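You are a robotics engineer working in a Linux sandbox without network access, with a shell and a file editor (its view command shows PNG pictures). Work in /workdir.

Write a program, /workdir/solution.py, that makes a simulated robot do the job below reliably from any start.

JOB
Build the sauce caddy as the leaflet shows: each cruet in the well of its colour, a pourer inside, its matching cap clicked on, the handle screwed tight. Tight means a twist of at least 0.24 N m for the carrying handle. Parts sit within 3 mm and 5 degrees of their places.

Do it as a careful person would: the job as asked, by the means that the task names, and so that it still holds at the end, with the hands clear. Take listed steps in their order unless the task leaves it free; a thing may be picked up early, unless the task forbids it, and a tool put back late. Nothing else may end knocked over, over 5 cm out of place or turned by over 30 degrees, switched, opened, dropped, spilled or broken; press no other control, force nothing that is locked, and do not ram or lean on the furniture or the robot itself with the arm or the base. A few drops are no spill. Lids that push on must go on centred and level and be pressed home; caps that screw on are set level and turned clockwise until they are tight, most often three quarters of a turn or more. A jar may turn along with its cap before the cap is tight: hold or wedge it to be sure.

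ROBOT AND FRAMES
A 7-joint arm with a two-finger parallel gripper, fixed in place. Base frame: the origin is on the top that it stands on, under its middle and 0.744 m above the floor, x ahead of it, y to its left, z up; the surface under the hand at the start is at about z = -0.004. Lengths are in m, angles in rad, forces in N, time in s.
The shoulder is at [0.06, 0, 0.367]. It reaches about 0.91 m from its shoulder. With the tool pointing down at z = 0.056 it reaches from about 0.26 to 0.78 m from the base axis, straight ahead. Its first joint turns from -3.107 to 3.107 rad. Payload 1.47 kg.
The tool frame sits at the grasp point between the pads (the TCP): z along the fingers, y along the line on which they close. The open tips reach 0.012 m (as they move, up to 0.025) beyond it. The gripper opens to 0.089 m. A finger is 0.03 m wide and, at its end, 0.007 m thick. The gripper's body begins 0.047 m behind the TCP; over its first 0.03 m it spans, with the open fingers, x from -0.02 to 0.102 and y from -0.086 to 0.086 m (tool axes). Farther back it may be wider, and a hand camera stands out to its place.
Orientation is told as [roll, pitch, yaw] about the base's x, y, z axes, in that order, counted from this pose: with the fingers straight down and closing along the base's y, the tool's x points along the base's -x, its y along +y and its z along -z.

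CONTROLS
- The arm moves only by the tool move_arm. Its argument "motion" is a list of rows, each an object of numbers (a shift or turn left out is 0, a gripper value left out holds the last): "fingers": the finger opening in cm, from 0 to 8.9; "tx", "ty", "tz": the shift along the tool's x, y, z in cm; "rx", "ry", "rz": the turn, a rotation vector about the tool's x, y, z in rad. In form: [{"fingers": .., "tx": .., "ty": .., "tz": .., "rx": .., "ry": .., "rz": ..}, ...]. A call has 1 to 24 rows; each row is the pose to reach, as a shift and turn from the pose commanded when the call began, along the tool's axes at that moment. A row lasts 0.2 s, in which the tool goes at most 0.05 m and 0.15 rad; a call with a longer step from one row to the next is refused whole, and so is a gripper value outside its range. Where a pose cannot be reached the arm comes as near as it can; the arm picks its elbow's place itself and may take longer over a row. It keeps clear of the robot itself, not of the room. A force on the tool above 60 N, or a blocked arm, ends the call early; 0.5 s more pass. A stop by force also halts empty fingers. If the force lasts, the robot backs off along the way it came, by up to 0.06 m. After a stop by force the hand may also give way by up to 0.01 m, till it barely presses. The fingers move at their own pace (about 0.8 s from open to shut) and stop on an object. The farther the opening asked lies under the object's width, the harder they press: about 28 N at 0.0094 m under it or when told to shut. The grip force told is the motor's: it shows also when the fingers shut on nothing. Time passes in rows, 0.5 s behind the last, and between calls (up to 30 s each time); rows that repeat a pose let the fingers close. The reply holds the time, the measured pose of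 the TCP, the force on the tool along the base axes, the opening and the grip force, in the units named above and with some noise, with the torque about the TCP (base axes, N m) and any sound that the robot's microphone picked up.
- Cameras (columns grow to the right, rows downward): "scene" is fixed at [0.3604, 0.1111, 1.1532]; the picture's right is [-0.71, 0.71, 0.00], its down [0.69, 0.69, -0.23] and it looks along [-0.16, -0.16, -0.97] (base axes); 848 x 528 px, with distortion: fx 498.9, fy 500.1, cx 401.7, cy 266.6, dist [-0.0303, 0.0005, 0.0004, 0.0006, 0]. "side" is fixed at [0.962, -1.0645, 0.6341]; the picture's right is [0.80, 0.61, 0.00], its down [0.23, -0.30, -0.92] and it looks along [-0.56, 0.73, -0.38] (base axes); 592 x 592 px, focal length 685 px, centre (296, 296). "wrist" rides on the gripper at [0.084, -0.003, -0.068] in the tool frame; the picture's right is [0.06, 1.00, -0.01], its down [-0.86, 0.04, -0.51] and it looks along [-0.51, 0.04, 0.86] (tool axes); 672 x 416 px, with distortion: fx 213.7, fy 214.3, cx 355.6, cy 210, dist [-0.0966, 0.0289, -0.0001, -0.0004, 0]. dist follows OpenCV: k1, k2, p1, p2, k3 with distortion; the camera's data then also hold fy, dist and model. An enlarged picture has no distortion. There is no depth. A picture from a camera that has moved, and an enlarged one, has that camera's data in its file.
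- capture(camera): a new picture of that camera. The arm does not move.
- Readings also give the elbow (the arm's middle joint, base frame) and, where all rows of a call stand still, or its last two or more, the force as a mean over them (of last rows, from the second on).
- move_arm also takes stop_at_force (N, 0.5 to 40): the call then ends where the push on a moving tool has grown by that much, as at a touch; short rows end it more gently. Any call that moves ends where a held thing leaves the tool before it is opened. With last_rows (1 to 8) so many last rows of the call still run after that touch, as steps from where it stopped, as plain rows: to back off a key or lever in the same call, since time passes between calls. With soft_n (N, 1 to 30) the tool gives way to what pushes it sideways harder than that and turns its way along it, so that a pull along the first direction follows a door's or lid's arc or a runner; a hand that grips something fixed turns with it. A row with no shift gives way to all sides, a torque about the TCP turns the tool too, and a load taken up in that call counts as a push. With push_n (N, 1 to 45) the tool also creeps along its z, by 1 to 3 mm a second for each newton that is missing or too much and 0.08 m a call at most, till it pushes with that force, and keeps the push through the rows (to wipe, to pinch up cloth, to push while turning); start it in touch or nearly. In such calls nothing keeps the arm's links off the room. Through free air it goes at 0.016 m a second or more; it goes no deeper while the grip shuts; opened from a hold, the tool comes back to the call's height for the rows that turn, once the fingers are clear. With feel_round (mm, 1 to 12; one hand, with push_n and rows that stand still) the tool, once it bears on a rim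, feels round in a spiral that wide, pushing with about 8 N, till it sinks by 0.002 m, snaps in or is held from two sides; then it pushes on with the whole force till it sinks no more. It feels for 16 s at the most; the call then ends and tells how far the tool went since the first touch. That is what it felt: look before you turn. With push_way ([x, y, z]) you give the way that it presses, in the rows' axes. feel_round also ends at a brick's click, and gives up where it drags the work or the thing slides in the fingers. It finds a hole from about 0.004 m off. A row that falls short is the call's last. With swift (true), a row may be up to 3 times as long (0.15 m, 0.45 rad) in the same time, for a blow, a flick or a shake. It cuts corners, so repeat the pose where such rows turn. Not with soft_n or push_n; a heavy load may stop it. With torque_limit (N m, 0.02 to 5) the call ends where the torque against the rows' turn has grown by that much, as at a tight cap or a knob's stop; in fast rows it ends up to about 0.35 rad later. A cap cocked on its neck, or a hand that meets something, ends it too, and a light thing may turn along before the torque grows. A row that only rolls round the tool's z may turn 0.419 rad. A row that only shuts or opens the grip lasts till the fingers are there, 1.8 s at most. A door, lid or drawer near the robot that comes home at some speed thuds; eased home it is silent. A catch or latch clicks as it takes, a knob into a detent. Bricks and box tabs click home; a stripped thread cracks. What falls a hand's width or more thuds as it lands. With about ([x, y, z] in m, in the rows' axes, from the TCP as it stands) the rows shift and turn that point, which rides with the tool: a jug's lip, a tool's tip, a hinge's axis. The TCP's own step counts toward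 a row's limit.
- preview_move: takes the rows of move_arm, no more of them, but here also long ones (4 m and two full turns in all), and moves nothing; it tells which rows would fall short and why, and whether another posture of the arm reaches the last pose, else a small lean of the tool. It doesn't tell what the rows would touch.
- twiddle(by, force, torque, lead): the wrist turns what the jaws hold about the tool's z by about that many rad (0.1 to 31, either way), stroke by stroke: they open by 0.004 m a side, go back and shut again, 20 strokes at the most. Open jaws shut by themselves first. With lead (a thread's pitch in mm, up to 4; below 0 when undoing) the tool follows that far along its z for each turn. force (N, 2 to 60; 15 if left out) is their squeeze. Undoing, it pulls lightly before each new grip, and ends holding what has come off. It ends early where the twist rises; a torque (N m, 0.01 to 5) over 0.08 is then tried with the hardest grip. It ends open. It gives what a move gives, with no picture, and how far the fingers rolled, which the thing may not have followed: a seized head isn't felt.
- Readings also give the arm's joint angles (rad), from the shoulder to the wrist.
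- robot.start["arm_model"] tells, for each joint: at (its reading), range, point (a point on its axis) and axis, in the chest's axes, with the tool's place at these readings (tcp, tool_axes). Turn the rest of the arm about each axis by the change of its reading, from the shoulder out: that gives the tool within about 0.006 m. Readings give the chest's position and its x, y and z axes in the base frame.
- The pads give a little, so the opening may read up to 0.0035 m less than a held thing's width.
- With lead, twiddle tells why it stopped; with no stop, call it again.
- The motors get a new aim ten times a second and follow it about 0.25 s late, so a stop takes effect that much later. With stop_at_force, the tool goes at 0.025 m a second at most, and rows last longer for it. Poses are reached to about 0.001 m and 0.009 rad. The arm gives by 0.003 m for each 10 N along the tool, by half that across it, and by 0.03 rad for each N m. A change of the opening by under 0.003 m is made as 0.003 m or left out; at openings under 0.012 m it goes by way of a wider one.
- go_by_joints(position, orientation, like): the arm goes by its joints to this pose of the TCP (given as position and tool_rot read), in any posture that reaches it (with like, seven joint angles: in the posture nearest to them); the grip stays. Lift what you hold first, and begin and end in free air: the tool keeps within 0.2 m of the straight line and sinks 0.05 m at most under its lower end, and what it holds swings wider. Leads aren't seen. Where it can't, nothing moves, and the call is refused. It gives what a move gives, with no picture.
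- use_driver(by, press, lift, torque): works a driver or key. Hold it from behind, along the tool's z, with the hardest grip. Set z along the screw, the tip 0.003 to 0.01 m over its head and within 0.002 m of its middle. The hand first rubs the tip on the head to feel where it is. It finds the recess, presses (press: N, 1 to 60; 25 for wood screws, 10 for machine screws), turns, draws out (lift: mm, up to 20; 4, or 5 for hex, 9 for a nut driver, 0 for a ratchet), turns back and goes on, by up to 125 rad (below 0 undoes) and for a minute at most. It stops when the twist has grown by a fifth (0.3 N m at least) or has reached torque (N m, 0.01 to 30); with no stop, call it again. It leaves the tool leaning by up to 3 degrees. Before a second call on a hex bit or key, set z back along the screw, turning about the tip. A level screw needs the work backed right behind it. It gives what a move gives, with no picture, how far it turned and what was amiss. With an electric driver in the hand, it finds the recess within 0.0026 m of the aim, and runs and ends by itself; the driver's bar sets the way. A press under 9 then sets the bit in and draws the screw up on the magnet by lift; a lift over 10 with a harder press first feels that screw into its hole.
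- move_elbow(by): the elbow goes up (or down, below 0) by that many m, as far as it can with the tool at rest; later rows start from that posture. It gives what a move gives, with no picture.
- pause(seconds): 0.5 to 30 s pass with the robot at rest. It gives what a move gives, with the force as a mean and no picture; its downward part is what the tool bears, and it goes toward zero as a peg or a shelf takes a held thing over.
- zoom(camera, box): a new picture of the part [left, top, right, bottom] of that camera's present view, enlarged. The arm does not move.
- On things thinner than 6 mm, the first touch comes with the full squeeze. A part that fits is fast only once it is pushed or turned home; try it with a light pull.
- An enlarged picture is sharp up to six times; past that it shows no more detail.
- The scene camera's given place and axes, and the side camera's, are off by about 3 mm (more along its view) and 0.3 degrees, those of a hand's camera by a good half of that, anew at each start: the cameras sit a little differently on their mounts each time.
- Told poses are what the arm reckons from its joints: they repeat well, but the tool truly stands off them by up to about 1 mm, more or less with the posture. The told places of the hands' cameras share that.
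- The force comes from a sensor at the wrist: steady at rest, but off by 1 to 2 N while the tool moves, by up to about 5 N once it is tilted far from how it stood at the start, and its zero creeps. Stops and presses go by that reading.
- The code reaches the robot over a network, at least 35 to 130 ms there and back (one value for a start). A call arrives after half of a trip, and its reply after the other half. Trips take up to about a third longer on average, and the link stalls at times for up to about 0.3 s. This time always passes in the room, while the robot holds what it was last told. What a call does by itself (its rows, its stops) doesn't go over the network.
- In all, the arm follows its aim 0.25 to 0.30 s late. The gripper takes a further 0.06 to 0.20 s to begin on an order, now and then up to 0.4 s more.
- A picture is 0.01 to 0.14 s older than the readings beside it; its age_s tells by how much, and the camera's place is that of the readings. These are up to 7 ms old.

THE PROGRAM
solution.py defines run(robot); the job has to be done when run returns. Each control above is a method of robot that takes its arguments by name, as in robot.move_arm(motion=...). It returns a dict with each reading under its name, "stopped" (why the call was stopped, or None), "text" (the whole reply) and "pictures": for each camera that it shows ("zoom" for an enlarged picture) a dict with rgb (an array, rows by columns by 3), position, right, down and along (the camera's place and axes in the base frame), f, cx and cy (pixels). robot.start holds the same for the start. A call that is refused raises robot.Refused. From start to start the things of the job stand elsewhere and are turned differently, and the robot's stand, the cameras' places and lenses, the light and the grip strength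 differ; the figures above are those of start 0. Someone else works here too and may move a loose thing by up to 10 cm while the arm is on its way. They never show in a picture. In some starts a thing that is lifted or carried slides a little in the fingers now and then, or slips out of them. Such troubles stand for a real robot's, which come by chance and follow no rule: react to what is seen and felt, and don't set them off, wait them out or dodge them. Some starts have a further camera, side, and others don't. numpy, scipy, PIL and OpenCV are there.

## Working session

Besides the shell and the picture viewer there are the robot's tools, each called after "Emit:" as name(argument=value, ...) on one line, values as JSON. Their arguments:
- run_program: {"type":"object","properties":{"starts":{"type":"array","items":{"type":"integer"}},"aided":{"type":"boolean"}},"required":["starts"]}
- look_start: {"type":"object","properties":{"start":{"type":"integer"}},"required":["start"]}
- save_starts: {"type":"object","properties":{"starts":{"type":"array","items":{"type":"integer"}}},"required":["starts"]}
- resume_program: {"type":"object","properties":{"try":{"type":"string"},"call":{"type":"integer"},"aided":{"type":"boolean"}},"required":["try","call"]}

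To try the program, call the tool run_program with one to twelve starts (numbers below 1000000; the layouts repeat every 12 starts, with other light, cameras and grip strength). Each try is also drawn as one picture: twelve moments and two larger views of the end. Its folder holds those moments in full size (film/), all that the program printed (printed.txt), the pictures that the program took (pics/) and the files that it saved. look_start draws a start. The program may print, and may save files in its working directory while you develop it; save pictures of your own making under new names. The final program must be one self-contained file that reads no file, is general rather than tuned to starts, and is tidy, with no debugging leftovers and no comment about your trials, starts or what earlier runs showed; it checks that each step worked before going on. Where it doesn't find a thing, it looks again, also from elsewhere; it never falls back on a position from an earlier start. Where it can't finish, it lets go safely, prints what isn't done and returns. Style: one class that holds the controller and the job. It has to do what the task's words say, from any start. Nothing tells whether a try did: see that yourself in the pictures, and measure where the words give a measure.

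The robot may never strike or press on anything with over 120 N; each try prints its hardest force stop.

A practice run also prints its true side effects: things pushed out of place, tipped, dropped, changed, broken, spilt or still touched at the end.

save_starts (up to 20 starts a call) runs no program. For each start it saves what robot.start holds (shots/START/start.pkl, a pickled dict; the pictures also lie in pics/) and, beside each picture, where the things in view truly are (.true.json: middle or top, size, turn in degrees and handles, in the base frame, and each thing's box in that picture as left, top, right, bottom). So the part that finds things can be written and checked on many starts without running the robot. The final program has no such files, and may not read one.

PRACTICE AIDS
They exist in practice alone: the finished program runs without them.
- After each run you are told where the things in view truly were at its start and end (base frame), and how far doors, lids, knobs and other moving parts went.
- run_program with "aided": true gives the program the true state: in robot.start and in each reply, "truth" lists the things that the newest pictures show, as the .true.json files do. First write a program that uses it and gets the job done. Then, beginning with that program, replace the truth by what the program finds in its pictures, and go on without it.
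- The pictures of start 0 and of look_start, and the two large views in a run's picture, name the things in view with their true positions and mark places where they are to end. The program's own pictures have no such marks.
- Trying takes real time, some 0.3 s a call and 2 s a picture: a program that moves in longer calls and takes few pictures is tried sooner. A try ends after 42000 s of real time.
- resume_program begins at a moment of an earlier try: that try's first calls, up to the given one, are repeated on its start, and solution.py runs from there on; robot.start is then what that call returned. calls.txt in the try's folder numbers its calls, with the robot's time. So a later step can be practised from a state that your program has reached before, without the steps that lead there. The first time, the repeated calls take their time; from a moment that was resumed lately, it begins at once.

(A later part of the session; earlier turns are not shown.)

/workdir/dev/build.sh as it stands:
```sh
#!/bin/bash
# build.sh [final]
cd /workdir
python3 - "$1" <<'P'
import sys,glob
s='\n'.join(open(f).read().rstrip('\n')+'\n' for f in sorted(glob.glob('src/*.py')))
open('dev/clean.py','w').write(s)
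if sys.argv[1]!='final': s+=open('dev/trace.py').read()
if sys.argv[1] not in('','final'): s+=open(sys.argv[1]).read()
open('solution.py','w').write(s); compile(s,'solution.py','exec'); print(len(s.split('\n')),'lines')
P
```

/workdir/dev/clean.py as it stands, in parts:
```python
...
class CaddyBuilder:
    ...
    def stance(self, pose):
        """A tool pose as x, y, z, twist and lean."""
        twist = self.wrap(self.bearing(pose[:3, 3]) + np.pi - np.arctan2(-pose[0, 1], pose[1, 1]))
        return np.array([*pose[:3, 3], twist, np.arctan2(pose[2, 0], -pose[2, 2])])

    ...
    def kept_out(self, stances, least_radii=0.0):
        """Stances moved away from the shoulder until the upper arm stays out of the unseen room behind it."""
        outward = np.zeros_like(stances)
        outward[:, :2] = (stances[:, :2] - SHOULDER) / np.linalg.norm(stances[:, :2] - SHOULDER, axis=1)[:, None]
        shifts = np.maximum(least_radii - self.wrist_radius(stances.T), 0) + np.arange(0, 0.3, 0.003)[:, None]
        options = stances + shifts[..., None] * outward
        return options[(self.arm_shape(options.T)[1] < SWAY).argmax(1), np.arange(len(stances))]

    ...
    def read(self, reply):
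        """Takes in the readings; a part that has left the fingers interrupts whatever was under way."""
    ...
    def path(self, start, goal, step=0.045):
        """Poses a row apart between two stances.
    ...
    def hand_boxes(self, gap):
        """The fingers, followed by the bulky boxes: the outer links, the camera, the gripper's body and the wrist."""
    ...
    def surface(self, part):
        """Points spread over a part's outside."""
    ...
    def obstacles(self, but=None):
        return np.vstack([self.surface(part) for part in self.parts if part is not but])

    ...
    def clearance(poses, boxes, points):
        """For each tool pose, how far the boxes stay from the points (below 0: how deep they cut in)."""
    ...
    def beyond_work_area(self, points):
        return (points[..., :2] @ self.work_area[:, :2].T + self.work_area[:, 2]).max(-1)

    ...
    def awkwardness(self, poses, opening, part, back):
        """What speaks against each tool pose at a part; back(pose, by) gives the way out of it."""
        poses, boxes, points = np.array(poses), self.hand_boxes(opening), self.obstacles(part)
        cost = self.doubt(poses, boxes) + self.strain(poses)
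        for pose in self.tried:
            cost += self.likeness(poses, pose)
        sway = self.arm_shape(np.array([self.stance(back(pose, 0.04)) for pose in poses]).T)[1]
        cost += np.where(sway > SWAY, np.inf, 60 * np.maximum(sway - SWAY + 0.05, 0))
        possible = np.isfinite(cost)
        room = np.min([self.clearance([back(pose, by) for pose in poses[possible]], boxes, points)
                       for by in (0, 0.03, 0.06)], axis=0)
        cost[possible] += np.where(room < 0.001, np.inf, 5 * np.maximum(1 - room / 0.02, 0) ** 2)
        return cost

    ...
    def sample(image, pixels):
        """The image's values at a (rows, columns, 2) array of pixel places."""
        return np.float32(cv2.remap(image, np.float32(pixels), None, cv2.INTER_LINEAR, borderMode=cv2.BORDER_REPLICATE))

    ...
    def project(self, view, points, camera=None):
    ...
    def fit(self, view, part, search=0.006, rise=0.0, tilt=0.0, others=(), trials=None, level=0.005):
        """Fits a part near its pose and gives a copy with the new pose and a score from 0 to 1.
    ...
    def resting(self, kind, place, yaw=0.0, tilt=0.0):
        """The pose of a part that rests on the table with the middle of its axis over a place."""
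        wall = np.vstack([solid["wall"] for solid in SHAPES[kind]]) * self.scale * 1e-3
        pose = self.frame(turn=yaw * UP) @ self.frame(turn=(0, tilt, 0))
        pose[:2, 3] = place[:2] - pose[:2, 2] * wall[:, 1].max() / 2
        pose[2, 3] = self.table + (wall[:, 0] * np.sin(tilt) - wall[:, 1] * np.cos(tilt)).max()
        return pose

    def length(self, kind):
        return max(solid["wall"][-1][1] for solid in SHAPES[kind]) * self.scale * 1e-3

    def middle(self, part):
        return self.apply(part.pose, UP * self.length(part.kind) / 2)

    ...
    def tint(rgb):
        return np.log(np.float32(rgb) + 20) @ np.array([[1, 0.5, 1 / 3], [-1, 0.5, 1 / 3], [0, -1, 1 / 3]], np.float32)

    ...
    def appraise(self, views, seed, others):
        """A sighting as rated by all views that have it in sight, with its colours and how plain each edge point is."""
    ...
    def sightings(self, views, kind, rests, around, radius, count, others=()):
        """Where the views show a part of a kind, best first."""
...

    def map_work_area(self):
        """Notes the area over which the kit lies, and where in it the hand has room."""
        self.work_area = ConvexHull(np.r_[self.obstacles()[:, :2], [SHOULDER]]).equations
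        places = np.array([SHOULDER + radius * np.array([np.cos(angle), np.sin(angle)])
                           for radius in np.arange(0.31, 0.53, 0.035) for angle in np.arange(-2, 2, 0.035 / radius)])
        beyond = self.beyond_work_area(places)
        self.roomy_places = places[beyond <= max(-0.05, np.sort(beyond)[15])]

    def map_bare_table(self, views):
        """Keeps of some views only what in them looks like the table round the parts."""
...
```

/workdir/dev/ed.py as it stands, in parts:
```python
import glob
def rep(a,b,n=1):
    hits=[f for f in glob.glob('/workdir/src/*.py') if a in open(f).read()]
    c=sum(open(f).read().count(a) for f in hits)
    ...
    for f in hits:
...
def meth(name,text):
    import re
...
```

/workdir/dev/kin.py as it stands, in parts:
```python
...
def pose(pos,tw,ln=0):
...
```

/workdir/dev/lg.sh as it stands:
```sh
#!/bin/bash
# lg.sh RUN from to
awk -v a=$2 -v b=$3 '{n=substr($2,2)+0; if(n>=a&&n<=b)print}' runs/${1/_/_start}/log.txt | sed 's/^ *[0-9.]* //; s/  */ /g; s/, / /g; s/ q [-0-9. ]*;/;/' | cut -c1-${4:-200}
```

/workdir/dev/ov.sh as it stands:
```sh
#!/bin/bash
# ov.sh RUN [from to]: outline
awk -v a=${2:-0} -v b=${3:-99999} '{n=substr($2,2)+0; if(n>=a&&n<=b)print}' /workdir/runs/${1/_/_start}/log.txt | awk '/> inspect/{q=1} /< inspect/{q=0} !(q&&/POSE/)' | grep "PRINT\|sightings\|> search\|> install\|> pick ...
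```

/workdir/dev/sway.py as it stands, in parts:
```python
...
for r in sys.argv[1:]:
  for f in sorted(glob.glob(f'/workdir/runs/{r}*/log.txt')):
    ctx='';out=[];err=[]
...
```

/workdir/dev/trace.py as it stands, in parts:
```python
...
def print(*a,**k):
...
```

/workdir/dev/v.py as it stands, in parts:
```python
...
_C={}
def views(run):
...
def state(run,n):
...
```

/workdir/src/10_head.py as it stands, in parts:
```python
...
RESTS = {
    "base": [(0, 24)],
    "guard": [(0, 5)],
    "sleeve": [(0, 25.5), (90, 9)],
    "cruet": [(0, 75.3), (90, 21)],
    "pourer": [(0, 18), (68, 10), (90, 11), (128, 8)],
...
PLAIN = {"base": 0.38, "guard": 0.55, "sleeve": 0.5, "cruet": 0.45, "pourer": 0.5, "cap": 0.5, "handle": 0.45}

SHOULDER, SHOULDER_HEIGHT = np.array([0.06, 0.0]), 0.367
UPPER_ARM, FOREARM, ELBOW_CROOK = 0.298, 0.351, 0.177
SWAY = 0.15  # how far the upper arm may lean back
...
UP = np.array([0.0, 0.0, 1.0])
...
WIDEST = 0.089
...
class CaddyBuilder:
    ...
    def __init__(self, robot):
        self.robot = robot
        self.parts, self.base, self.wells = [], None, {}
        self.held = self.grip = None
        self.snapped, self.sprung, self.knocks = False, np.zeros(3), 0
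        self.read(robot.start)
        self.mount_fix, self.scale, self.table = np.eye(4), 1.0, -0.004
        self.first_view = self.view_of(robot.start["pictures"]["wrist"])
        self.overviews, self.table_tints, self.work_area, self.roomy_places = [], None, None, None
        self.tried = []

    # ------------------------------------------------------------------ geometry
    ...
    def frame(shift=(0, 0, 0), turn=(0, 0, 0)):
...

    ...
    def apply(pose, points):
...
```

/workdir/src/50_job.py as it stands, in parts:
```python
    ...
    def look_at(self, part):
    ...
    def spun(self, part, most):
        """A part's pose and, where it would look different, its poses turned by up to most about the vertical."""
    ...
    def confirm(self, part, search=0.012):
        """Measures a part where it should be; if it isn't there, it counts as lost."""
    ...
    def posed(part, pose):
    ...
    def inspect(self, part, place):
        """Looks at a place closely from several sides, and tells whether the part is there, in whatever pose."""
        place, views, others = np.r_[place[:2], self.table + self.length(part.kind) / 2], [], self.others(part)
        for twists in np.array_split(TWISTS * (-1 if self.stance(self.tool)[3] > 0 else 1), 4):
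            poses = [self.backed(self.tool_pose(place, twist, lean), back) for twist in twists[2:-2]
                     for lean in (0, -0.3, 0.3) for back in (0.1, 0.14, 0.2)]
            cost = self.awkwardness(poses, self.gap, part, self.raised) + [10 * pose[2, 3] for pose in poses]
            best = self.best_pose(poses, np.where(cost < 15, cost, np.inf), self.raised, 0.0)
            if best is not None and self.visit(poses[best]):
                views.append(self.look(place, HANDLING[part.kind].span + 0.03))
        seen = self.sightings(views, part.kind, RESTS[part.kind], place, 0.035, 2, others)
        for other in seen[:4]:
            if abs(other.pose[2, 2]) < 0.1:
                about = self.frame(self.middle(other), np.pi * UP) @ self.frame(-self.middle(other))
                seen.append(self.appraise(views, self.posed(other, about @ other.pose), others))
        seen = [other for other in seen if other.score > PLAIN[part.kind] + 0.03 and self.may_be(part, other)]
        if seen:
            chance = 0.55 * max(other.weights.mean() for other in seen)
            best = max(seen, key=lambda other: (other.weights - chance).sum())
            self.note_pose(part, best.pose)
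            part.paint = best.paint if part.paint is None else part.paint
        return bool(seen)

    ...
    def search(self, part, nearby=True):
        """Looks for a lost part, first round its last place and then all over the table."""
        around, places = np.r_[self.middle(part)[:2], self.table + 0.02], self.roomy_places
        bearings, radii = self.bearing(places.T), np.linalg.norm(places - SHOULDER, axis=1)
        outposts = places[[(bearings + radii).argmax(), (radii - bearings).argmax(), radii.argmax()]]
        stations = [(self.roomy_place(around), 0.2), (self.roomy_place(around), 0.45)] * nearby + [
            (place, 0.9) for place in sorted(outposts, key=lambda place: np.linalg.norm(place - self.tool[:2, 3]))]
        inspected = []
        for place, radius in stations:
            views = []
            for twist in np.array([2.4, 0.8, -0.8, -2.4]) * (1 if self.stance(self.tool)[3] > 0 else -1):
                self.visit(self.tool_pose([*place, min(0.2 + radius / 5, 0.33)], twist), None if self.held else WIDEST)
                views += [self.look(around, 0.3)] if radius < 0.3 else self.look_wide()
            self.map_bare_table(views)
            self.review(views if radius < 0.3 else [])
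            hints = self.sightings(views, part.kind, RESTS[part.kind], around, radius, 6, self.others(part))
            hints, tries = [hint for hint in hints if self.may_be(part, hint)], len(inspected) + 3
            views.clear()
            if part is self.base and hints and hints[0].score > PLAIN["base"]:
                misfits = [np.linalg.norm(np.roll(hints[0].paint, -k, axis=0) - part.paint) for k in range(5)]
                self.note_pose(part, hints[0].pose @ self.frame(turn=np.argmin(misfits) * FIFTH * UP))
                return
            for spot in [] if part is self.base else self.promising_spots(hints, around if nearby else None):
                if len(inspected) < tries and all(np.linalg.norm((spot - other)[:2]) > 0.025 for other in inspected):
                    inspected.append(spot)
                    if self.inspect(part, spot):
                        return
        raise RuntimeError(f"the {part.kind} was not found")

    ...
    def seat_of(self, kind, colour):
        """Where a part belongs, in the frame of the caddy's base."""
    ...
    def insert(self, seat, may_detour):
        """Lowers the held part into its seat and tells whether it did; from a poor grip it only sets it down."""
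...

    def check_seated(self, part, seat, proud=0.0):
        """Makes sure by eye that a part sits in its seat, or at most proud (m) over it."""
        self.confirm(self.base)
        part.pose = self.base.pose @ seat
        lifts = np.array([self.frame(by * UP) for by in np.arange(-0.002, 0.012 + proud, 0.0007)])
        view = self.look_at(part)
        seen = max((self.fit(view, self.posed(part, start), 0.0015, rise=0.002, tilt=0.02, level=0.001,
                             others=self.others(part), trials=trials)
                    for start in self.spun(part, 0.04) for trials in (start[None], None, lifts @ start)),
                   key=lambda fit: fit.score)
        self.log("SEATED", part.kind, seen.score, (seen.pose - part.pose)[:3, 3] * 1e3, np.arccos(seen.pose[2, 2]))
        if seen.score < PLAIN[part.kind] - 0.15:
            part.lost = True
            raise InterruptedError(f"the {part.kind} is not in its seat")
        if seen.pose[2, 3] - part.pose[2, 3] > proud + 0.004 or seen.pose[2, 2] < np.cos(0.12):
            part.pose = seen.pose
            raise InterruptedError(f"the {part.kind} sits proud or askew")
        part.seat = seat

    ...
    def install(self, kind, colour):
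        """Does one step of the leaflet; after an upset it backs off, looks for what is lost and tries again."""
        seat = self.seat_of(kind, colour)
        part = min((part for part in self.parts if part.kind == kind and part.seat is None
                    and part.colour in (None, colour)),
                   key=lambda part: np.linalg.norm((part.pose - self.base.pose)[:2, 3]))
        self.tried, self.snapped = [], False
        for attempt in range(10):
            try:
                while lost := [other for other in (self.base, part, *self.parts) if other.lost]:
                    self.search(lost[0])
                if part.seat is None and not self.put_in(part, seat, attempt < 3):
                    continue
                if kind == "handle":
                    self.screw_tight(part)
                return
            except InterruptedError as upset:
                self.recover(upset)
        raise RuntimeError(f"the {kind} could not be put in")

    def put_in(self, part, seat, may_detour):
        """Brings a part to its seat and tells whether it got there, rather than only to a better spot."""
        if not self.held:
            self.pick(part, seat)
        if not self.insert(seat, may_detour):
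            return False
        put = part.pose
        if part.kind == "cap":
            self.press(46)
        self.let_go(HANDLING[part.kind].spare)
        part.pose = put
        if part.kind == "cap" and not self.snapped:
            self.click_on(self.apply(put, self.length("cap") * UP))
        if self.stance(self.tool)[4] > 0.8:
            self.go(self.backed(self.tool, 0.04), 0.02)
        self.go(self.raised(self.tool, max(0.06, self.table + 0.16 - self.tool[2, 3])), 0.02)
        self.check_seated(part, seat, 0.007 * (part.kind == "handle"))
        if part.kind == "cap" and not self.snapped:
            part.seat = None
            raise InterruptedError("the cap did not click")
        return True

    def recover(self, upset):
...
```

View /tmp/v.png

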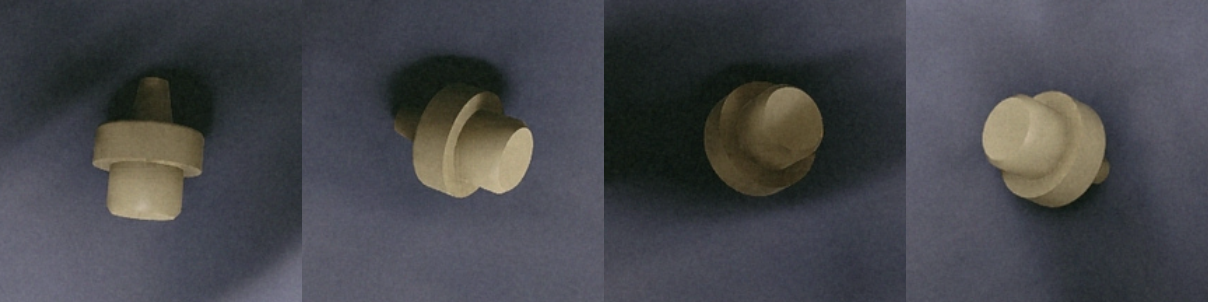

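```bash
cd /workdir && cat > dev/t_insp.py <<'E'
import sys,time,re; sys.path.insert(0,'dev')
from v import *
import v as V
def desc(b,p): return '%.2f%st%dy%d'%(p.score,np.round(b.middle(p)[:2]*1e3).astype(int).tolist(),np.degrees(np.arccos(np.clip(p.pose[2,2],-1,1))),np.degrees(np.arctan2(p.pose[1,2],p.pose[0,2])))
for d in sorted(sum((glob.glob(f'runs/{a}*') for a in sys.argv[1:]),[])):
    run=d[5:].replace('start',''); t=open(d+'/log.txt').read()
    for m in re.finditer(r'#(\d+) +> inspect (\w+)/(\w+)@(\[.*?\]).*? (\[[-\d., e]+\])\n(?:.*\n)*?.*#(\d+) +sightings \w+ ?(\S+ \S+)?.*\n(?:.*\n)*?.*< inspect (\w+)',t):
        a,kind,col,at,place,z,old,ok=m.groups()
        if ok=='True' and old and 't' not in old: continue
        ns=[i for i,x in enumerate(views(run)) if int(a)<x['call']<=int(z)]
        if not ns: continue
        vs=[state(run,n)[1] for n in ns]; b,_=state(run,ns[0]); place=np.array(eval(place)); t0=time.time()
        others=[p for p in b.parts if not(p.kind==kind and np.linalg.norm(p.pose[:3,3]*1e3-eval(at))<1)]
        seen=[]
        for v in vs:
            for tilt,_ in RESTS[kind]:
                if 0<tilt<180:
                    seed=max((b.fit(v,SimpleNamespace(kind=kind,pose=b.resting(kind,place,yaw,np.radians(tilt))),.012,others=others) for yaw in np.arange(0,2*np.pi,.2)),key=lambda f:f.score*f.shown)
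                    seen.append(b.appraise(vs,seed,others))
        seen.sort(key=lambda p:-p.score)
        print(run,a,kind,ok,old,'|',' '.join(desc(b,p) for p in seen[:2]),'%.0fs'%(time.time()-t0),flush=True)
    V._C.clear()
E
python3 dev/t_insp.py 023 > /tmp/a.txt & python3 dev/t_insp.py 018 019 020 > /tmp/b.txt; wait; cat /tmp/a.txt /tmp/b.txt | sed 's/, / /g'
```

```text
023_149 265 handle True 0.64/1196[216 -466]t87y2 | 0.64[217 -466]t87y2 0.64[216 -465]t87y2 3s
023_155 51 handle True 0.53/1173[371 -372]t87y149 | 0.53[371 -373]t87y149 0.53[371 -372]t87y149 3s
023_156 55 pourer False 0.37/930[550 -87] | 0.32[548 -86]t128y-171 0.32[552 -82]t128y63 11s
023_156 75 pourer False 0.31/1217[365 286]t68y64 | 0.37[381 293]t127y-128 0.37[380 293]t127y-129 11s
023_156 90 pourer False 0.85/755[339 -179] | 0.40[359 -137]t128y158 0.40[363 -138]t127y13 10s
023_157 101 handle True 0.61/1348[523 -347]t87y-58 | 0.61[523 -346]t87y-58 0.45[525 -346]t87y-61 4s
023_157 323 handle True 0.60/1319[461 -90]t87y-82 | 0.59[461 -90]t87y-83 0.59[460 -90]t87y-82 4s
023_158 451 pourer False 0.35/958[310 80] | 0.67[309 82]t127y134 0.67[309 81]t128y134 10s
023_158 530 pourer False None | 0.20[549 -242]t127y159 0.19[534 -241]t68y90 10s
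023_161 97 sleeve False None | 0.41[486 -296]t90y-94 0.37[490 -291]t90y0 3s
023_161 126 sleeve False 0.33/550[294 -519]t90y89 | 0.34[324 -505]t90y-50 0.32[330 -511]t90y-163 3s
023_161 143 sleeve False 0.42/618[571 -171]t90y-92 | 0.29[536 -167]t89y-95 0.28[549 -175]t89y102 3s
023_161 159 sleeve False None | 0.34[499 -81]t89y88 0.33[498 -82]t89y88 3s
023_161 190 sleeve False 0.35/609[321 -557]t90y-105 | 0.38[302 -554]t90y72 0.34[294 -553]t90y-17 3s
023_161 205 sleeve False 0.34/533[295 -525]t89y-166 | 0.35[294 -518]t90y-91 0.32[296 -525]t90y22 3s
023_161 219 sleeve False None | 0.28[281 -52]t90y-168 0.26[299 -51]t90y-128 3s
023_161 281 sleeve False 0.36/576[513 -197]t89y0 | 0.35[490 -226]t89y88 0.35[490 -225]t89y83 3s
023_162 131 cruet True 0.60/1095[424 -156]t89y111 | 0.59[424 -157]t89y111 0.59[424 -157]t90y111 4s
023_162 168 cruet True 0.62/1047[427 -193]t89y113 | 0.62[427 -193]t89y113 0.62[427 -193]t89y113 4s
023_162 214 cruet True 0.60/1083[124 -336]t89y58 | 0.61[123 -336]t89y57 0.61[124 -337]t89y58 4s
023_162 333 cruet True 0.66/1049[402 -35]t89y-26 | 0.65[401 -35]t89y-27 0.65[401 -36]t90y-27 4s
023_162 364 cruet True 0.67/1022[377 57]t90y-22 | 0.66[377 56]t89y-24 0.66[376 56]t89y-24 4s
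023_162 440 cruet True 0.67/1054[130 -311]t90y8 | 0.67[130 -312]t90y8 0.67[130 -311]t90y8 4s
023_162 475 cruet True 0.64/1060[141 -374]t90y-145 | 0.64[140 -374]t90y-144 0.64[141 -374]t89y-145 4s
023_162 655 handle True 0.64/1241[83 -346]t87y51 | 0.42[81 -345]t87y47 0.35[85 -348]t87y56 4s
018_121 102 cap True 0.59/1068[168 453]t90y100 | 0.60[168 451]t89y-80 0.60[169 452]t90y-83 4s
018_121 143 cap True 0.63/1076[393 -89]t89y-83 | 0.63[392 -90]t90y-84 0.63[392 -89]t89y-84 4s
018_121 225 pourer True 0.72/1095[504 -89]t67y93 | 0.72[504 -89]t67y92 0.72[504 -89]t67y93 11s
018_121 266 pourer True 0.70/1243[509 43]t68y-89 | 0.70[509 43]t68y-89 0.70[508 43]t67y-89 10s
018_121 355 sleeve True 0.76/673[527 -95]t90y-127 | 0.75[527 -95]t90y-127 0.73[528 -94]t90y51 3s
018_121 402 sleeve True 0.67/725[479 -159]t90y-65 | 0.68[479 -159]t90y-63 0.68[479 -159]t90y-64 3s
018_121 444 sleeve True 0.73/710[486 -169]t90y107 | 0.73[486 -169]t90y107 0.73[486 -169]t89y107 3s
018_121 625 pourer True 0.73/1174[342 -127]t68y22 | 0.73[342 -127]t68y23 0.73[341 -127]t67y24 11s
018_125 120 cap True 0.82/1260[-10 -381]t180y3 | 0.37[-11 -380]t90y-47 0.34[-12 -381]t90y8 4s
018_125 165 cap True 0.75/1145[152 -435]t89y-174 | 0.74[152 -435]t89y-174 0.72[153 -435]t90y5 4s
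018_125 268 pourer False 0.27/1111[545 -68]t90y86 | 0.64[522 -48]t90y-54 0.64[522 -49]t90y-56 11s
018_125 286 pourer False 0.34/1121[464 -409]t90y-4 | 0.33[465 -436]t90y-6 0.33[465 -432]t90y-2 11s
018_125 308 pourer False 0.34/875[502 -407]t127y-18 | 0.32[476 -393]t90y169 0.31[472 -401]t89y172 11s
018_125 346 pourer False 0.29/926[610 -408]t128y177 | 0.31[627 -384]t90y-5 0.29[626 -388]t89y-3 11s
018_125 487 sleeve True None | 0.40[768 -180]t90y0 0.40[768 -180]t90y0 0s
018_125 614 sleeve True 0.65/627[106 -374]t90y67 | 0.66[106 -375]t90y-113 0.66[107 -374]t89y-112 3s
018_125 699 cruet True 0.59/1034[419 125]t89y85 | 0.58[418 125]t89y88 0.48[419 125]t89y82 4s
018_125 736 cruet True 0.61/1017[384 -126]t89y27 | 0.61[383 -126]t90y25 0.61[382 -126]t89y26 4s
018_128 80 cap True 0.64/984[176 -469]t90y81 | 0.64[175 -469]t90y83 0.63[176 -469]t90y82 4s
018_128 229 sleeve False 0.38/631[490 -91]t90y87 | 0.41[493 -99]t89y-93 0.40[493 -99]t90y89 3s
018_128 263 sleeve False None | 0.21[36 -123]t90y19 0.21[59 -122]t89y-90 3s
018_128 301 sleeve False 0.40/559[367 -527]t90y153 | 0.39[392 -543]t89y-27 0.36[392 -539]t89y-27 3s
018_128 318 sleeve False 0.41/588[395 -542]t89y81 | 0.37[390 -570]t90y80 0.35[385 -570]t90y80 3s
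018_128 385 cruet True 0.66/901[379 -33]t90y-135 | 0.65[381 -32]t89y-135 0.65[380 -33]t89y-133 4s
018_128 428 cap True 0.68/986[146 -557]t89y-44 | 0.67[145 -556]t89y-44 0.67[145 -556]t89y-43 4s
018_128 514 pourer True 0.75/1061[463 -236]t68y-93 | 0.75[463 -236]t68y-93 0.75[463 -235]t68y-94 11s
018_130 85 cap True 0.64/1041[457 -68]t89y22 | 0.65[457 -69]t89y-158 0.65[456 -68]t90y-157 4s
018_130 177 pourer True 0.68/1051[200 -280]t67y-37 | 0.68[199 -280]t67y-38 0.68[200 -280]t67y-37 12s
018_130 220 sleeve True 0.75/569[234 -311]t90y158 | 0.74[235 -311]t89y158 0.74[234 -311]t89y-21 3s
018_130 304 cruet True 0.58/975[243 -360]t90y138 | 0.57[244 -361]t89y138 0.57[243 -360]t90y138 4s
018_130 423 cap True 0.61/901[296 123]t89y31 | 0.61[296 124]t89y32 0.61[296 124]t89y31 4s
018_130 510 pourer True 0.63/970[252 -290]t89y146 | 0.63[252 -290]t89y146 0.63[252 -290]t90y146 12s
018_130 547 pourer True 0.66/1039[317 174]t90y-47 | 0.66[317 174]t89y-47 0.66[317 174]t90y-46 11s
019_135 275 handle True 0.67/1336[406 -357]t87y66 | 0.66[406 -358]t87y66 0.66[406 -358]t87y66 4s
019_135 344 handle True 0.65/1277[364 -22]t87y-73 | 0.64[364 -22]t87y-73 0.64[364 -22]t87y-73 4s
019_137 68 pourer False 0.41/864[500 -400]t128y15 | 0.36[471 -415]t90y11 0.35[489 -417]t127y-59 11s
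019_138 87 handle True 0.69/1294[40 -582]t87y-74 | 0.69[40 -583]t87y-74 0.69[40 -582]t87y-74 3s
019_138 360 handle True 0.63/1249[367 82]t87y-104 | 0.62[367 82]t87y-104 0.62[366 82]t87y-104 3s
019_139 251 handle True 0.64/1139[52 -433]t87y-8 | 0.64[52 -434]t87y-5 0.64[52 -433]t87y-7 3s
019_139 289 handle True 0.59/1172[364 -22]t87y-72 | 0.59[365 -22]t87y-73 0.59[365 -21]t87y-72 3s
019_142 252 handle True 0.66/1197[197 -320]t87y-139 | 0.65[196 -320]t87y-139 0.65[197 -320]t87y-139 4s
020_133 269 handle True 0.66/1266[462 -100]t87y21 | 0.66[463 -100]t87y20 0.66[462 -100]t87y20 4s
020_137 280 handle True 0.62/1214[104 -312]t87y53 | 0.54[105 -313]t87y56 0.52[104 -313]t87y56 3s
020_152 522 pourer False 0.36/869[486 -349]t128y35 | 0.42[488 -345]t127y34 0.39[485 -347]t127y63 11s
020_152 535 pourer False 0.36/1042[497 -379]t90y-13 | 0.36[497 -377]t90y-12 0.32[492 -379]t89y0 11s
020_152 595 pourer False 0.28/1051[502 -76]t90y-87 | 0.33[484 -83]t127y80 0.33[484 -84]t127y79 10s
020_153 293 handle True 0.63/1253[113 301]t87y10 | 0.63[113 301]t87y11 0.63[113 301]t87y10 4s
020_153 515 pourer True 0.72/1203[35 450]t68y117 | 0.72[35 450]t68y117 0.72[35 450]t68y117 11s
020_153 550 pourer True 0.70/1103[188 361]t67y173 | 0.70[188 361]t67y173 0.70[188 361]t67y173 10s
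```

```bash
cd /workdir && python3 - <<'E'
import sys; sys.path.insert(0,'dev')
from ed import *
# --- inspect
rep('''        seen = self.sightings(views, part.kind, RESTS[part.kind], place, 0.035, 2, others)
        for other in seen[:4]:
''','''        seen = self.sightings(views, part.kind, RESTS[part.kind], place, 0.035, 2, others)
        for view, tilt in itertools.product(views, [np.radians(tilt) for tilt, _ in RESTS[part.kind] if tilt % 180]):
            fits = [self.fit(view, self.posed(part, self.resting(part.kind, place, yaw, tilt)), 0.012, others=others)
                    for yaw in np.arange(0, 2 * np.pi, 0.2)]
            seen.append(self.appraise(views, max(fits, key=lambda fit: fit.score * fit.shown), others))
        for other in sorted(seen, key=lambda other: -other.score)[:5]:
''')
# --- seat
meth('check_seated','''
    def sight_in_seat(self, part, seat):
        """The best fit of a part in or a little over its seat."""
        self.confirm(self.base)
        seated, others = self.posed(part, self.base.pose @ seat), self.others(part)
        lifts = np.array([self.frame(by * UP) for by in np.arange(-0.002, 0.016, 0.0007)])
        view = self.look_at(seated)
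        return max((self.fit(view, self.posed(part, start), 0.0015, rise=0.002, tilt=0.02, level=0.001,
                             others=others, trials=trials)
                    for start in self.spun(seated, 0.04) for trials in (start[None], None, lifts @ start)),
                   key=lambda fit: fit.score)

    def check_seated(self, part, seat):
        """Makes sure by eye that a part sits in its seat; the handle stands proud of it until it is screwed down."""
        seen, pose = self.sight_in_seat(part, seat), self.base.pose @ seat
        self.log("SEATED", part.kind, seen.score, (seen.pose - pose)[:3, 3] * 1e3, np.arccos(seen.pose[2, 2]))
        proud = 0.011 if part.kind == "handle" and part.seat is None else 0.004
        part.pose, part.lost = seen.pose, seen.score < PLAIN[part.kind] - 0.1
        if part.lost:
            raise InterruptedError(f"the {part.kind} is not in its seat")
        if seen.pose[2, 3] - pose[2, 3] > proud or seen.pose[2, 2] < np.cos(0.12):
            raise InterruptedError(f"the {part.kind} sits proud or askew")
        if part.kind == "cap" and not self.snapped:
            raise InterruptedError("the cap did not click")
        part.pose, part.seat = pose, seat
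''')
rep('''        self.check_seated(part, seat, 0.007 * (part.kind == "handle"))
        if part.kind == "cap" and not self.snapped:
            part.seat = None
            raise InterruptedError("the cap did not click")
        return True
''','''        self.check_seated(part, seat)
        return True
''')
rep('''            try:
                while lost :=''','''            try:
                fell_on_seat = part.lost and np.linalg.norm((part.pose - self.base.pose @ seat)[:2, 3]) < 0.02
                if fell_on_seat and not self.base.lost and self.sight_in_seat(part, seat).score > PLAIN[kind]:
                    self.check_seated(part, seat)
                while lost :=''')
# --- leaflet
rep('''        self.overviews, self.table_tints, self.work_area, self.roomy_places = [], None, None, None
        self.tried = []
''','''        self.overviews, self.table_tints, self.work_area, self.roomy_places = [], None, None, None
        self.leaflet, self.tried = np.zeros((0, 3)), []
''')
rep('''        return np.vstack([self.surface(part) for part in self.parts if part is not but])''',
    '''        return np.vstack([self.leaflet] + [self.surface(part) for part in self.parts if part is not but])''')
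rep('''        self.work_area = ConvexHull(np.r_[self.obstacles()[:, :2], [SHOULDER]]).equations''',
    '''        self.work_area = ConvexHull(np.vstack([SHOULDER] + [self.surface(part)[:, :2] for part in self.parts])).equations''')
rep('''        self.map_bare_table(views)
        views.clear()
        self.map_work_area()''','''        self.map_bare_table(views)
        self.find_leaflet(views)
        views.clear()
        self.map_work_area()''')
rep('''    def map_work_area(self):''','''    def on_leaflet(self, places, across, up):
        """Points on the leaflet at shares of its width and height.

        A place tells how far its foot and its two sides are from the base's middle, and in which direction it stands.
        """
        foot, right, left, way = places.T[..., None]
        rise = up * (left - right) * LEAFLET_HEIGHT
        spots = (foot + rise * np.cos(LEAFLET_SLOPE) + 1j * (right + across * (left - right))) * np.exp(1j * way)
        return np.dstack([spots.real, spots.imag, rise * np.sin(LEAFLET_SLOPE)]) + self.base.pose[:3, 3]

    def find_leaflet(self, views):
        """Finds the leaflet's stand, which the hand could topple, by the paper's outline against the table."""
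        papers = [cv2.blur(self.tint(view.rgb) @ np.float32([0, 4, 1]), (3, 3)) for view in views]
        shares = np.linspace(0.04, 0.96, 12)
        outline = np.array([[*shares, *np.repeat([0, 1], 12)], [*np.zeros(12), *np.tile(shares / 2, 2)]]) - 0.5
        foot, aside, way = np.mgrid[0.1:0.4:0.015, -0.2:0.2:0.025, 0:2 * np.pi:0.08]
        place, merits = np.zeros(4), 0
        for margin, changes in ((0.09, np.array([foot, aside - 0.21, aside + 0.21, way])),
                                (0.03, np.mgrid[-0.015:0.015:0.002, 0:1, 0:1, -0.08:0.08:0.008]),
                                (0.015, np.mgrid[0:1, -0.12:0.12:0.003, -0.12:0.12:0.003, 0:1])):
            places = place + changes.reshape(4, -1).T
            rims = np.array([self.on_leaflet(places, *(0.5 + outline * size)) for size in (1 - margin, 1 + margin)])
            merits = 0
            for view, paper in zip(views, papers):
                pixels = self.project(view, rims)
                contrast = np.clip(self.sample(paper, pixels[0]) - self.sample(paper, pixels[1]), 0, 0.4) - 0.1
                merits += (contrast * ((pixels > 0) & (pixels < view.size)).all((0, 3))).sum(1)
            place = places[merits.argmax()]
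        self.log("LEAFLET", place, place[2] - place[1], merits.max())
        if merits.max() > 15:
            face = self.on_leaflet(place[None], *np.mgrid[0:1:32j, 0:1:24j].reshape(2, -1))[0]
            sides = np.r_[face[:24], face[-24:]]
            self.leaflet = np.vstack([face, *np.linspace(sides, sides * [1, 1, 0] + self.table * UP, 8)])

    def map_work_area(self):''')
rep('''
SHOULDER, SHOULDER_HEIGHT''','''LEAFLET_HEIGHT, LEAFLET_SLOPE = 0.72, np.pi / 3  # as a share of its width, and in rad

SHOULDER, SHOULDER_HEIGHT''')
rep('''                       for by in (0, 0.03, 0.06)], axis=0)''','''                       for by in (0, 0.03, 0.06, 0.1)], axis=0)''')
meth('route','''
    def crossing(self, start, goal):
        """The path between two stances; a twist that would sweep far out of the work area is made further in."""
        direct = self.path(start, goal, 0.02)
        corners = self.corners(self.hand_boxes(self.gap))
        out = np.maximum([self.beyond_work_area(self.apply(pose, corners)).max() for pose in direct], 0.03)
        stops = [start, goal]
        if (out - np.maximum(np.minimum.accumulate(out), np.minimum.accumulate(out[::-1])[::-1])).max() > 0.015:
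            places = np.linspace((start + goal)[:2] / 2, self.base.pose[:2, 3], 12)
            place = places[(self.beyond_work_area(places) < -0.075).argmax()]
            stops[1:1] = self.kept_out(np.array([[*place, max(start[2], goal[2]), stop[3], 0] for stop in stops]))
        return [pose for leg in itertools.pairwise(stops) for pose in self.path(*leg, 0.024 if self.held else 0.04)]

    def route(self, goal):
        """Up, across and down, no higher than it takes to pass over what stands in the way."""
        points, boxes, floor = self.obstacles(self.held), self.hand_boxes(WIDEST), 0.105
        if self.held:
            load = self.apply(np.linalg.inv(self.tool), self.surface(self.held))
            boxes = np.r_[self.hand_boxes(self.gap), [[load.min(0), load.max(0)]]]
            floor = 0.02 + max(self.length(part.kind) for part in self.parts[1:] if part.seat is None)
        hanging = -min((self.corners(boxes) @ pose[2, :3]).min() for pose in (self.tool, goal))
        start, goal = self.stance(self.tool), self.stance(goal)
        for height in self.table + hanging + np.arange(min(floor, 0.105), 0.26, 0.015):
            begin, end = self.kept_out(np.array([[x, y, max(height, z), *turn] for x, y, z, *turn in (start, goal)]))
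            across = self.crossing(begin, end)
            room = self.clearance(across, boxes, points)
            if room.min() > 0.01 and room[2:-3].min(initial=1) > 0.02:
                break
        return [self.path(start, begin), across, self.path(end, goal)]
''')
E
dev/build.sh; dev/st.sh 019 020 023 | grep "seat score"
cat > dev/t_leaf.py <<'E'
import sys,time; sys.path.insert(0,'dev')
from v import *
import v as V
for d in sorted(glob.glob('runs/02[03]_*')+glob.glob('runs/019_*'),key=lambda d:int(d.split('start')[1])%12):
    run=d[5:].replace('start',''); D=views(run)
    ns=[i for i,x in enumerate(D) if len(x['parts'])==1][:12]
    vs=[state(run,n)[1] for n in ns]; b,_=state(run,ns[0]); t=time.time()
    b.log=lambda *a:print(run,int(run[4:])%12,a[1],'%.3f %.0f'%a[2:],'%.1fs'%(time.time()-t)); b.find_leaflet(vs); V._C.clear()
    pickle.dump(b.leaflet,open(d+'/leaflet.pkl','wb'))
E
python3 dev/t_leaf.py
```

```text
1637 lines
seat score cap 115 med 0.76 min 0.55 023_155#618
seat score cruet 135 med 0.79 min 0.58 023_157#248
seat score guard 27 med 0.88 min 0.35 019_141#253
seat score handle 42 med 0.66 min 0.54 023_158#363
seat score pourer 121 med 0.86 min 0.33 020_152#497
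seat score sleeve 27 med 0.85 min 0.71 023_155#129
020_132 0 [ 0.187 -0.136  0.191  0.872] 0.327 35 2.0s
023_156 0 [ 0.187 -0.268  0.191  0.88 ] 0.459 30 2.0s
019_144 0 [ 0.187 -0.265  0.191  0.88 ] 0.456 28 1.9s
023_157 1 [ 0.185 -0.133  0.188  0.792] 0.321 28 1.9s
020_133 1 [ 0.189 -0.135  0.096  0.768] 0.231 16 1.8s
023_158 2 [ 0.189 -0.151  0.26   0.056] 0.411 29 1.8s
020_134 2 [ 0.189 -0.151  0.26   0.056] 0.411 23 1.9s
023_159 3 [ 0.184 -0.234  0.213  6.176] 0.447 30 1.8s
020_147 3 [ 0.184 -0.228  0.213  6.168] 0.441 35 1.8s
019_135 3 [ 0.184 -0.231  0.213  6.176] 0.444 32 1.8s
020_148 4 [ 0.167 -0.218  0.238  6.232] 0.456 31 1.8s
023_160 4 [ 0.168 -0.218  0.238  6.24 ] 0.456 36 1.9s
019_136 4 [ 0.165 -0.212  0.238  6.232] 0.450 22 1.9s
020_137 5 [ 0.183 -0.209  0.241  6.232] 0.450 30 1.9s
023_149 5 [ 0.185 -0.209  0.241  6.24 ] 0.450 31 1.9s
020_149 5 [ 0.184 -0.199  0.245  6.208] 0.444 24 1.9s
023_161 5 [ 0.18  -0.205  0.242  6.208] 0.447 23 1.9s
019_137 5 [ 0.185 -0.209  0.241  6.24 ] 0.450 32 2.0s
023_162 6 [ 0.189 -0.221  0.241  0.008] 0.462 34 2.0s
019_138 6 [ 0.189 -0.221  0.238  0.016] 0.459 29 1.8s
019_139 7 [ 0.189 -0.218  0.229  0.048] 0.447 32 1.9s
023_152 8 [ 0.206 -0.158  0.235 -0.04 ] 0.393 27 2.0s
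020_152 8 [ 0.204 -0.155  0.238 -0.04 ] 0.393 27 1.9s
019_140 8 [ 0.204 -0.152  0.238 -0.04 ] 0.390 31 2.0s
020_153 9 [ 0.174 -0.238  0.185  0.784] 0.423 35 1.9s
019_141 9 [ 0.176 -0.118  0.188  0.776] 0.306 45 1.9s
020_154 10 [ 0.15  -0.26   0.151 -0.016] 0.411 19 1.8s
019_142 10 [ 0.15  -0.257  0.151 -0.016] 0.408 17 1.8s
023_155 11 [ 0.176 -0.228  0.207  0.736] 0.435 28 1.8s
019_143 11 [ 0.178 -0.228  0.207  0.736] 0.435 25 1.9s
```

```bash
cd /workdir && python3 - <<'E'
import sys; sys.path.insert(0,'dev')
from ed import *
meth('find_leaflet','''
    def rate_leaflets(self, views, places, margin):
        """For each place, how much lighter and yellower it is just inside the leaflet's lower half than outside."""
        shares = np.linspace(0.04, 0.96, 12)
        outline = np.array([[*shares, *np.repeat([0, 1], 12)], [*np.zeros(12), *np.tile(shares / 2, 2)]]) - 0.5
        rims = np.array([self.on_leaflet(places, *(0.5 + outline * size)) for size in (1 - margin, 1 + margin)])
        merits = np.zeros(len(places))
        for view in views:
            pixels, tint = self.project(view, rims), self.tint(cv2.blur(view.rgb, (3, 3)))
            _, yellower, lighter = (self.sample(tint, pixels[0]) - self.sample(tint, pixels[1])).T
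            contrast = np.clip(lighter + 4 * yellower, 0, 0.4) * (lighter > -0.05) * (yellower < 0.25)
            merits += ((contrast.T - 0.1) * ((pixels > 0) & (pixels < view.size)).all((0, 3))).sum(1)
        return merits

    def find_leaflet(self, views):
        """Finds the leaflet's stand, which the hand could topple, and keeps points on its face and its sides."""
        foot, aside, way = np.mgrid[0.1:0.4:0.015, -0.2:0.2:0.025, 0:2 * np.pi:0.08]
        feet = np.mgrid[-0.015:0.015:0.001, 0:1, 0:1, -0.08:0.08:0.005]
        widths = np.mgrid[0:1, -0.09:0.09:0.003, -0.09:0.09:0.003, 0:1]
        place = np.array([0, -0.21, 0.21, 0])
        for margin, changes in ((0.09, [foot, aside, aside, way]), (0.02, feet), (0.015, widths), (0.012, feet)):
            places = place + np.reshape(changes, (4, -1)).T
            place = places[self.rate_leaflets(views, places, margin).argmax()]
        self.log("LEAFLET", place, place[2] - place[1], self.rate_leaflets(views, place[None], 0.03)[0])
        if self.rate_leaflets(views, place[None], 0.03)[0] > 12:
            face = self.on_leaflet(place[None], *np.mgrid[0:1:32j, 0:1:24j].reshape(2, -1))[0]
            sides = np.r_[face[:24], face[-24:]]
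            self.leaflet = np.vstack([face, *np.linspace(sides, sides * [1, 1, 0] + self.table * UP, 8)])
''')
E
dev/build.sh; python3 dev/t_leaf.py | awk '{printf "%s%s",$0,(NR%2?" | ":"\n")}'; dev/lg.sh 019_141 250 254 140 | tail -8;  dev/ov.sh 019_141 253 300 150
```

```text
1641 lines
020_132 0 [ 0.187 -0.261  0.192  0.865] 0.453 38 2.3s | 023_156 0 [ 0.188 -0.274  0.188  0.88 ] 0.462 33 2.2s
019_144 0 [ 0.188 -0.271  0.188  0.88 ] 0.459 33 2.0s | 023_157 1 [ 0.185 -0.256  0.188  0.8  ] 0.444 29 2.0s
020_133 1 [ 0.186 -0.252  0.189  0.8  ] 0.441 34 2.0s | 023_158 2 [ 0.188 -0.148  0.26   0.045] 0.408 35 2.0s
020_134 2 [ 0.188 -0.148  0.263  0.04 ] 0.411 33 1.9s | 023_159 3 [ 0.184 -0.234  0.213  6.175] 0.447 35 2.0s
020_147 3 [ 0.184 -0.234  0.213  6.18 ] 0.447 35 2.0s | 019_135 3 [ 0.184 -0.234  0.213  6.18 ] 0.447 33 1.9s
020_148 4 [ 0.168 -0.218  0.238  6.235] 0.456 33 2.0s | 023_160 4 [ 0.169 -0.221  0.235  6.245] 0.456 35 2.0s
019_136 4 [ 0.168 -0.218  0.235  6.24 ] 0.453 32 2.0s | 020_137 5 [ 0.183 -0.205  0.245  6.22 ] 0.450 36 2.0s
023_149 5 [ 0.184 -0.199  0.245  6.215] 0.444 34 2.0s | 020_149 5 [ 0.183 -0.199  0.245  6.215] 0.444 34 2.0s
023_161 5 [ 0.164 -0.181  0.26   6.135] 0.441 12 1.9s | #253 fit view72 guard 0.35 shown 0.65 d [0.3 -0.0 -0.1] rot [-0.003 0.006 0.002]
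#253 fit view72 guard 0.35 shown 0.64 d [0.5 -0.1 0.1] rot [-0.002 0.004 0.001]
#253 fit view72 guard 0.35 shown 0.65 d [0.2 -0.0 -0.5] rot [-0.004 0.006 0.002]
#253 SEATED guard 0.3506 [0.5043 -0.0529 0.1156] 0.004
#253 PRINT Trying again: the guard is not in its seat.
#253 > back_off
#254 . m4 P[0.311 0.122 0.228 1.819 0.0] g33.3 F [-0.6 0.1 -0.5] Mz 0.00; 
#254 > search guard/None@[310.6 123.7 43.6]
#253 PRINT Trying again: the guard is not in its seat.
#254 > search guard/None@[310.6 123.7 43.6]
#267 sightings guard 
#286 sightings guard Traceback (most recent call last):
  File "/workdir/dev/t_leaf.py", line 9, in <module>
    pickle.dump(b.leaflet,open(d+'/leaflet.pkl','wb'))
                ^^^^^^^^^
AttributeError: 'CaddyBuilder' object has no attribute 'leaflet'. Did you mean: 'on_leaflet'?
```

```bash
cd /workdir && python3 - <<'E'
import sys; sys.path.insert(0,'dev')
from ed import *
rep(" * (lighter > -0.05) * (yellower < 0.25)"," * (lighter > -0.05)")
E
dev/build.sh; python3 dev/t_leaf.py | awk '{printf "%s%s",$0,(NR%2?" | ":"\n")}'; python3 - <<'E'
import sys; sys.path.insert(0,'dev')
from v import *
b,v=state('019_141',72)
for p in b.parts: p.lost=False
b.confirm=lambda p:None; b.look_at=lambda p:v; b.wells={}
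g=[p for p in b.parts if p.kind=='guard'][0]; print(b.sight_in_seat(g,b.seat_of('guard',None)).score)
E
```

```text
1641 lines
020_132 0 [ 0.187 -0.261  0.192  0.865] 0.453 38 2.2s | 023_156 0 [ 0.188 -0.274  0.188  0.88 ] 0.462 33 2.1s
019_144 0 [ 0.188 -0.271  0.188  0.88 ] 0.459 33 1.9s | 023_157 1 [ 0.185 -0.256  0.188  0.8  ] 0.444 29 2.0s
020_133 1 [ 0.186 -0.252  0.189  0.8  ] 0.441 34 1.9s | 023_158 2 [ 0.188 -0.148  0.26   0.045] 0.408 35 1.9s
020_134 2 [ 0.188 -0.148  0.263  0.04 ] 0.411 33 2.0s | 023_159 3 [ 0.184 -0.234  0.213  6.175] 0.447 35 1.9s
020_147 3 [ 0.184 -0.234  0.213  6.18 ] 0.447 35 2.0s | 019_135 3 [ 0.184 -0.234  0.213  6.18 ] 0.447 33 2.2s
020_148 4 [ 0.168 -0.218  0.238  6.235] 0.456 33 2.1s | 023_160 4 [ 0.169 -0.221  0.235  6.245] 0.456 35 2.0s
019_136 4 [ 0.168 -0.218  0.235  6.24 ] 0.453 32 2.0s | 020_137 5 [ 0.183 -0.205  0.245  6.22 ] 0.450 36 1.9s
023_149 5 [ 0.184 -0.199  0.245  6.215] 0.444 34 2.2s | 020_149 5 [ 0.183 -0.199  0.245  6.215] 0.444 34 2.1s
023_161 5 [ 0.164 -0.181  0.26   6.135] 0.441 12 2.0s | 0.8688246561622811Traceback (most recent call last):
  File "/workdir/dev/t_leaf.py", line 9, in <module>
    pickle.dump(b.leaflet,open(d+'/leaflet.pkl','wb'))
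                ^^^^^^^^^
AttributeError: 'CaddyBuilder' object has no attribute 'leaflet'. Did you mean: 'on_leaflet'?
```

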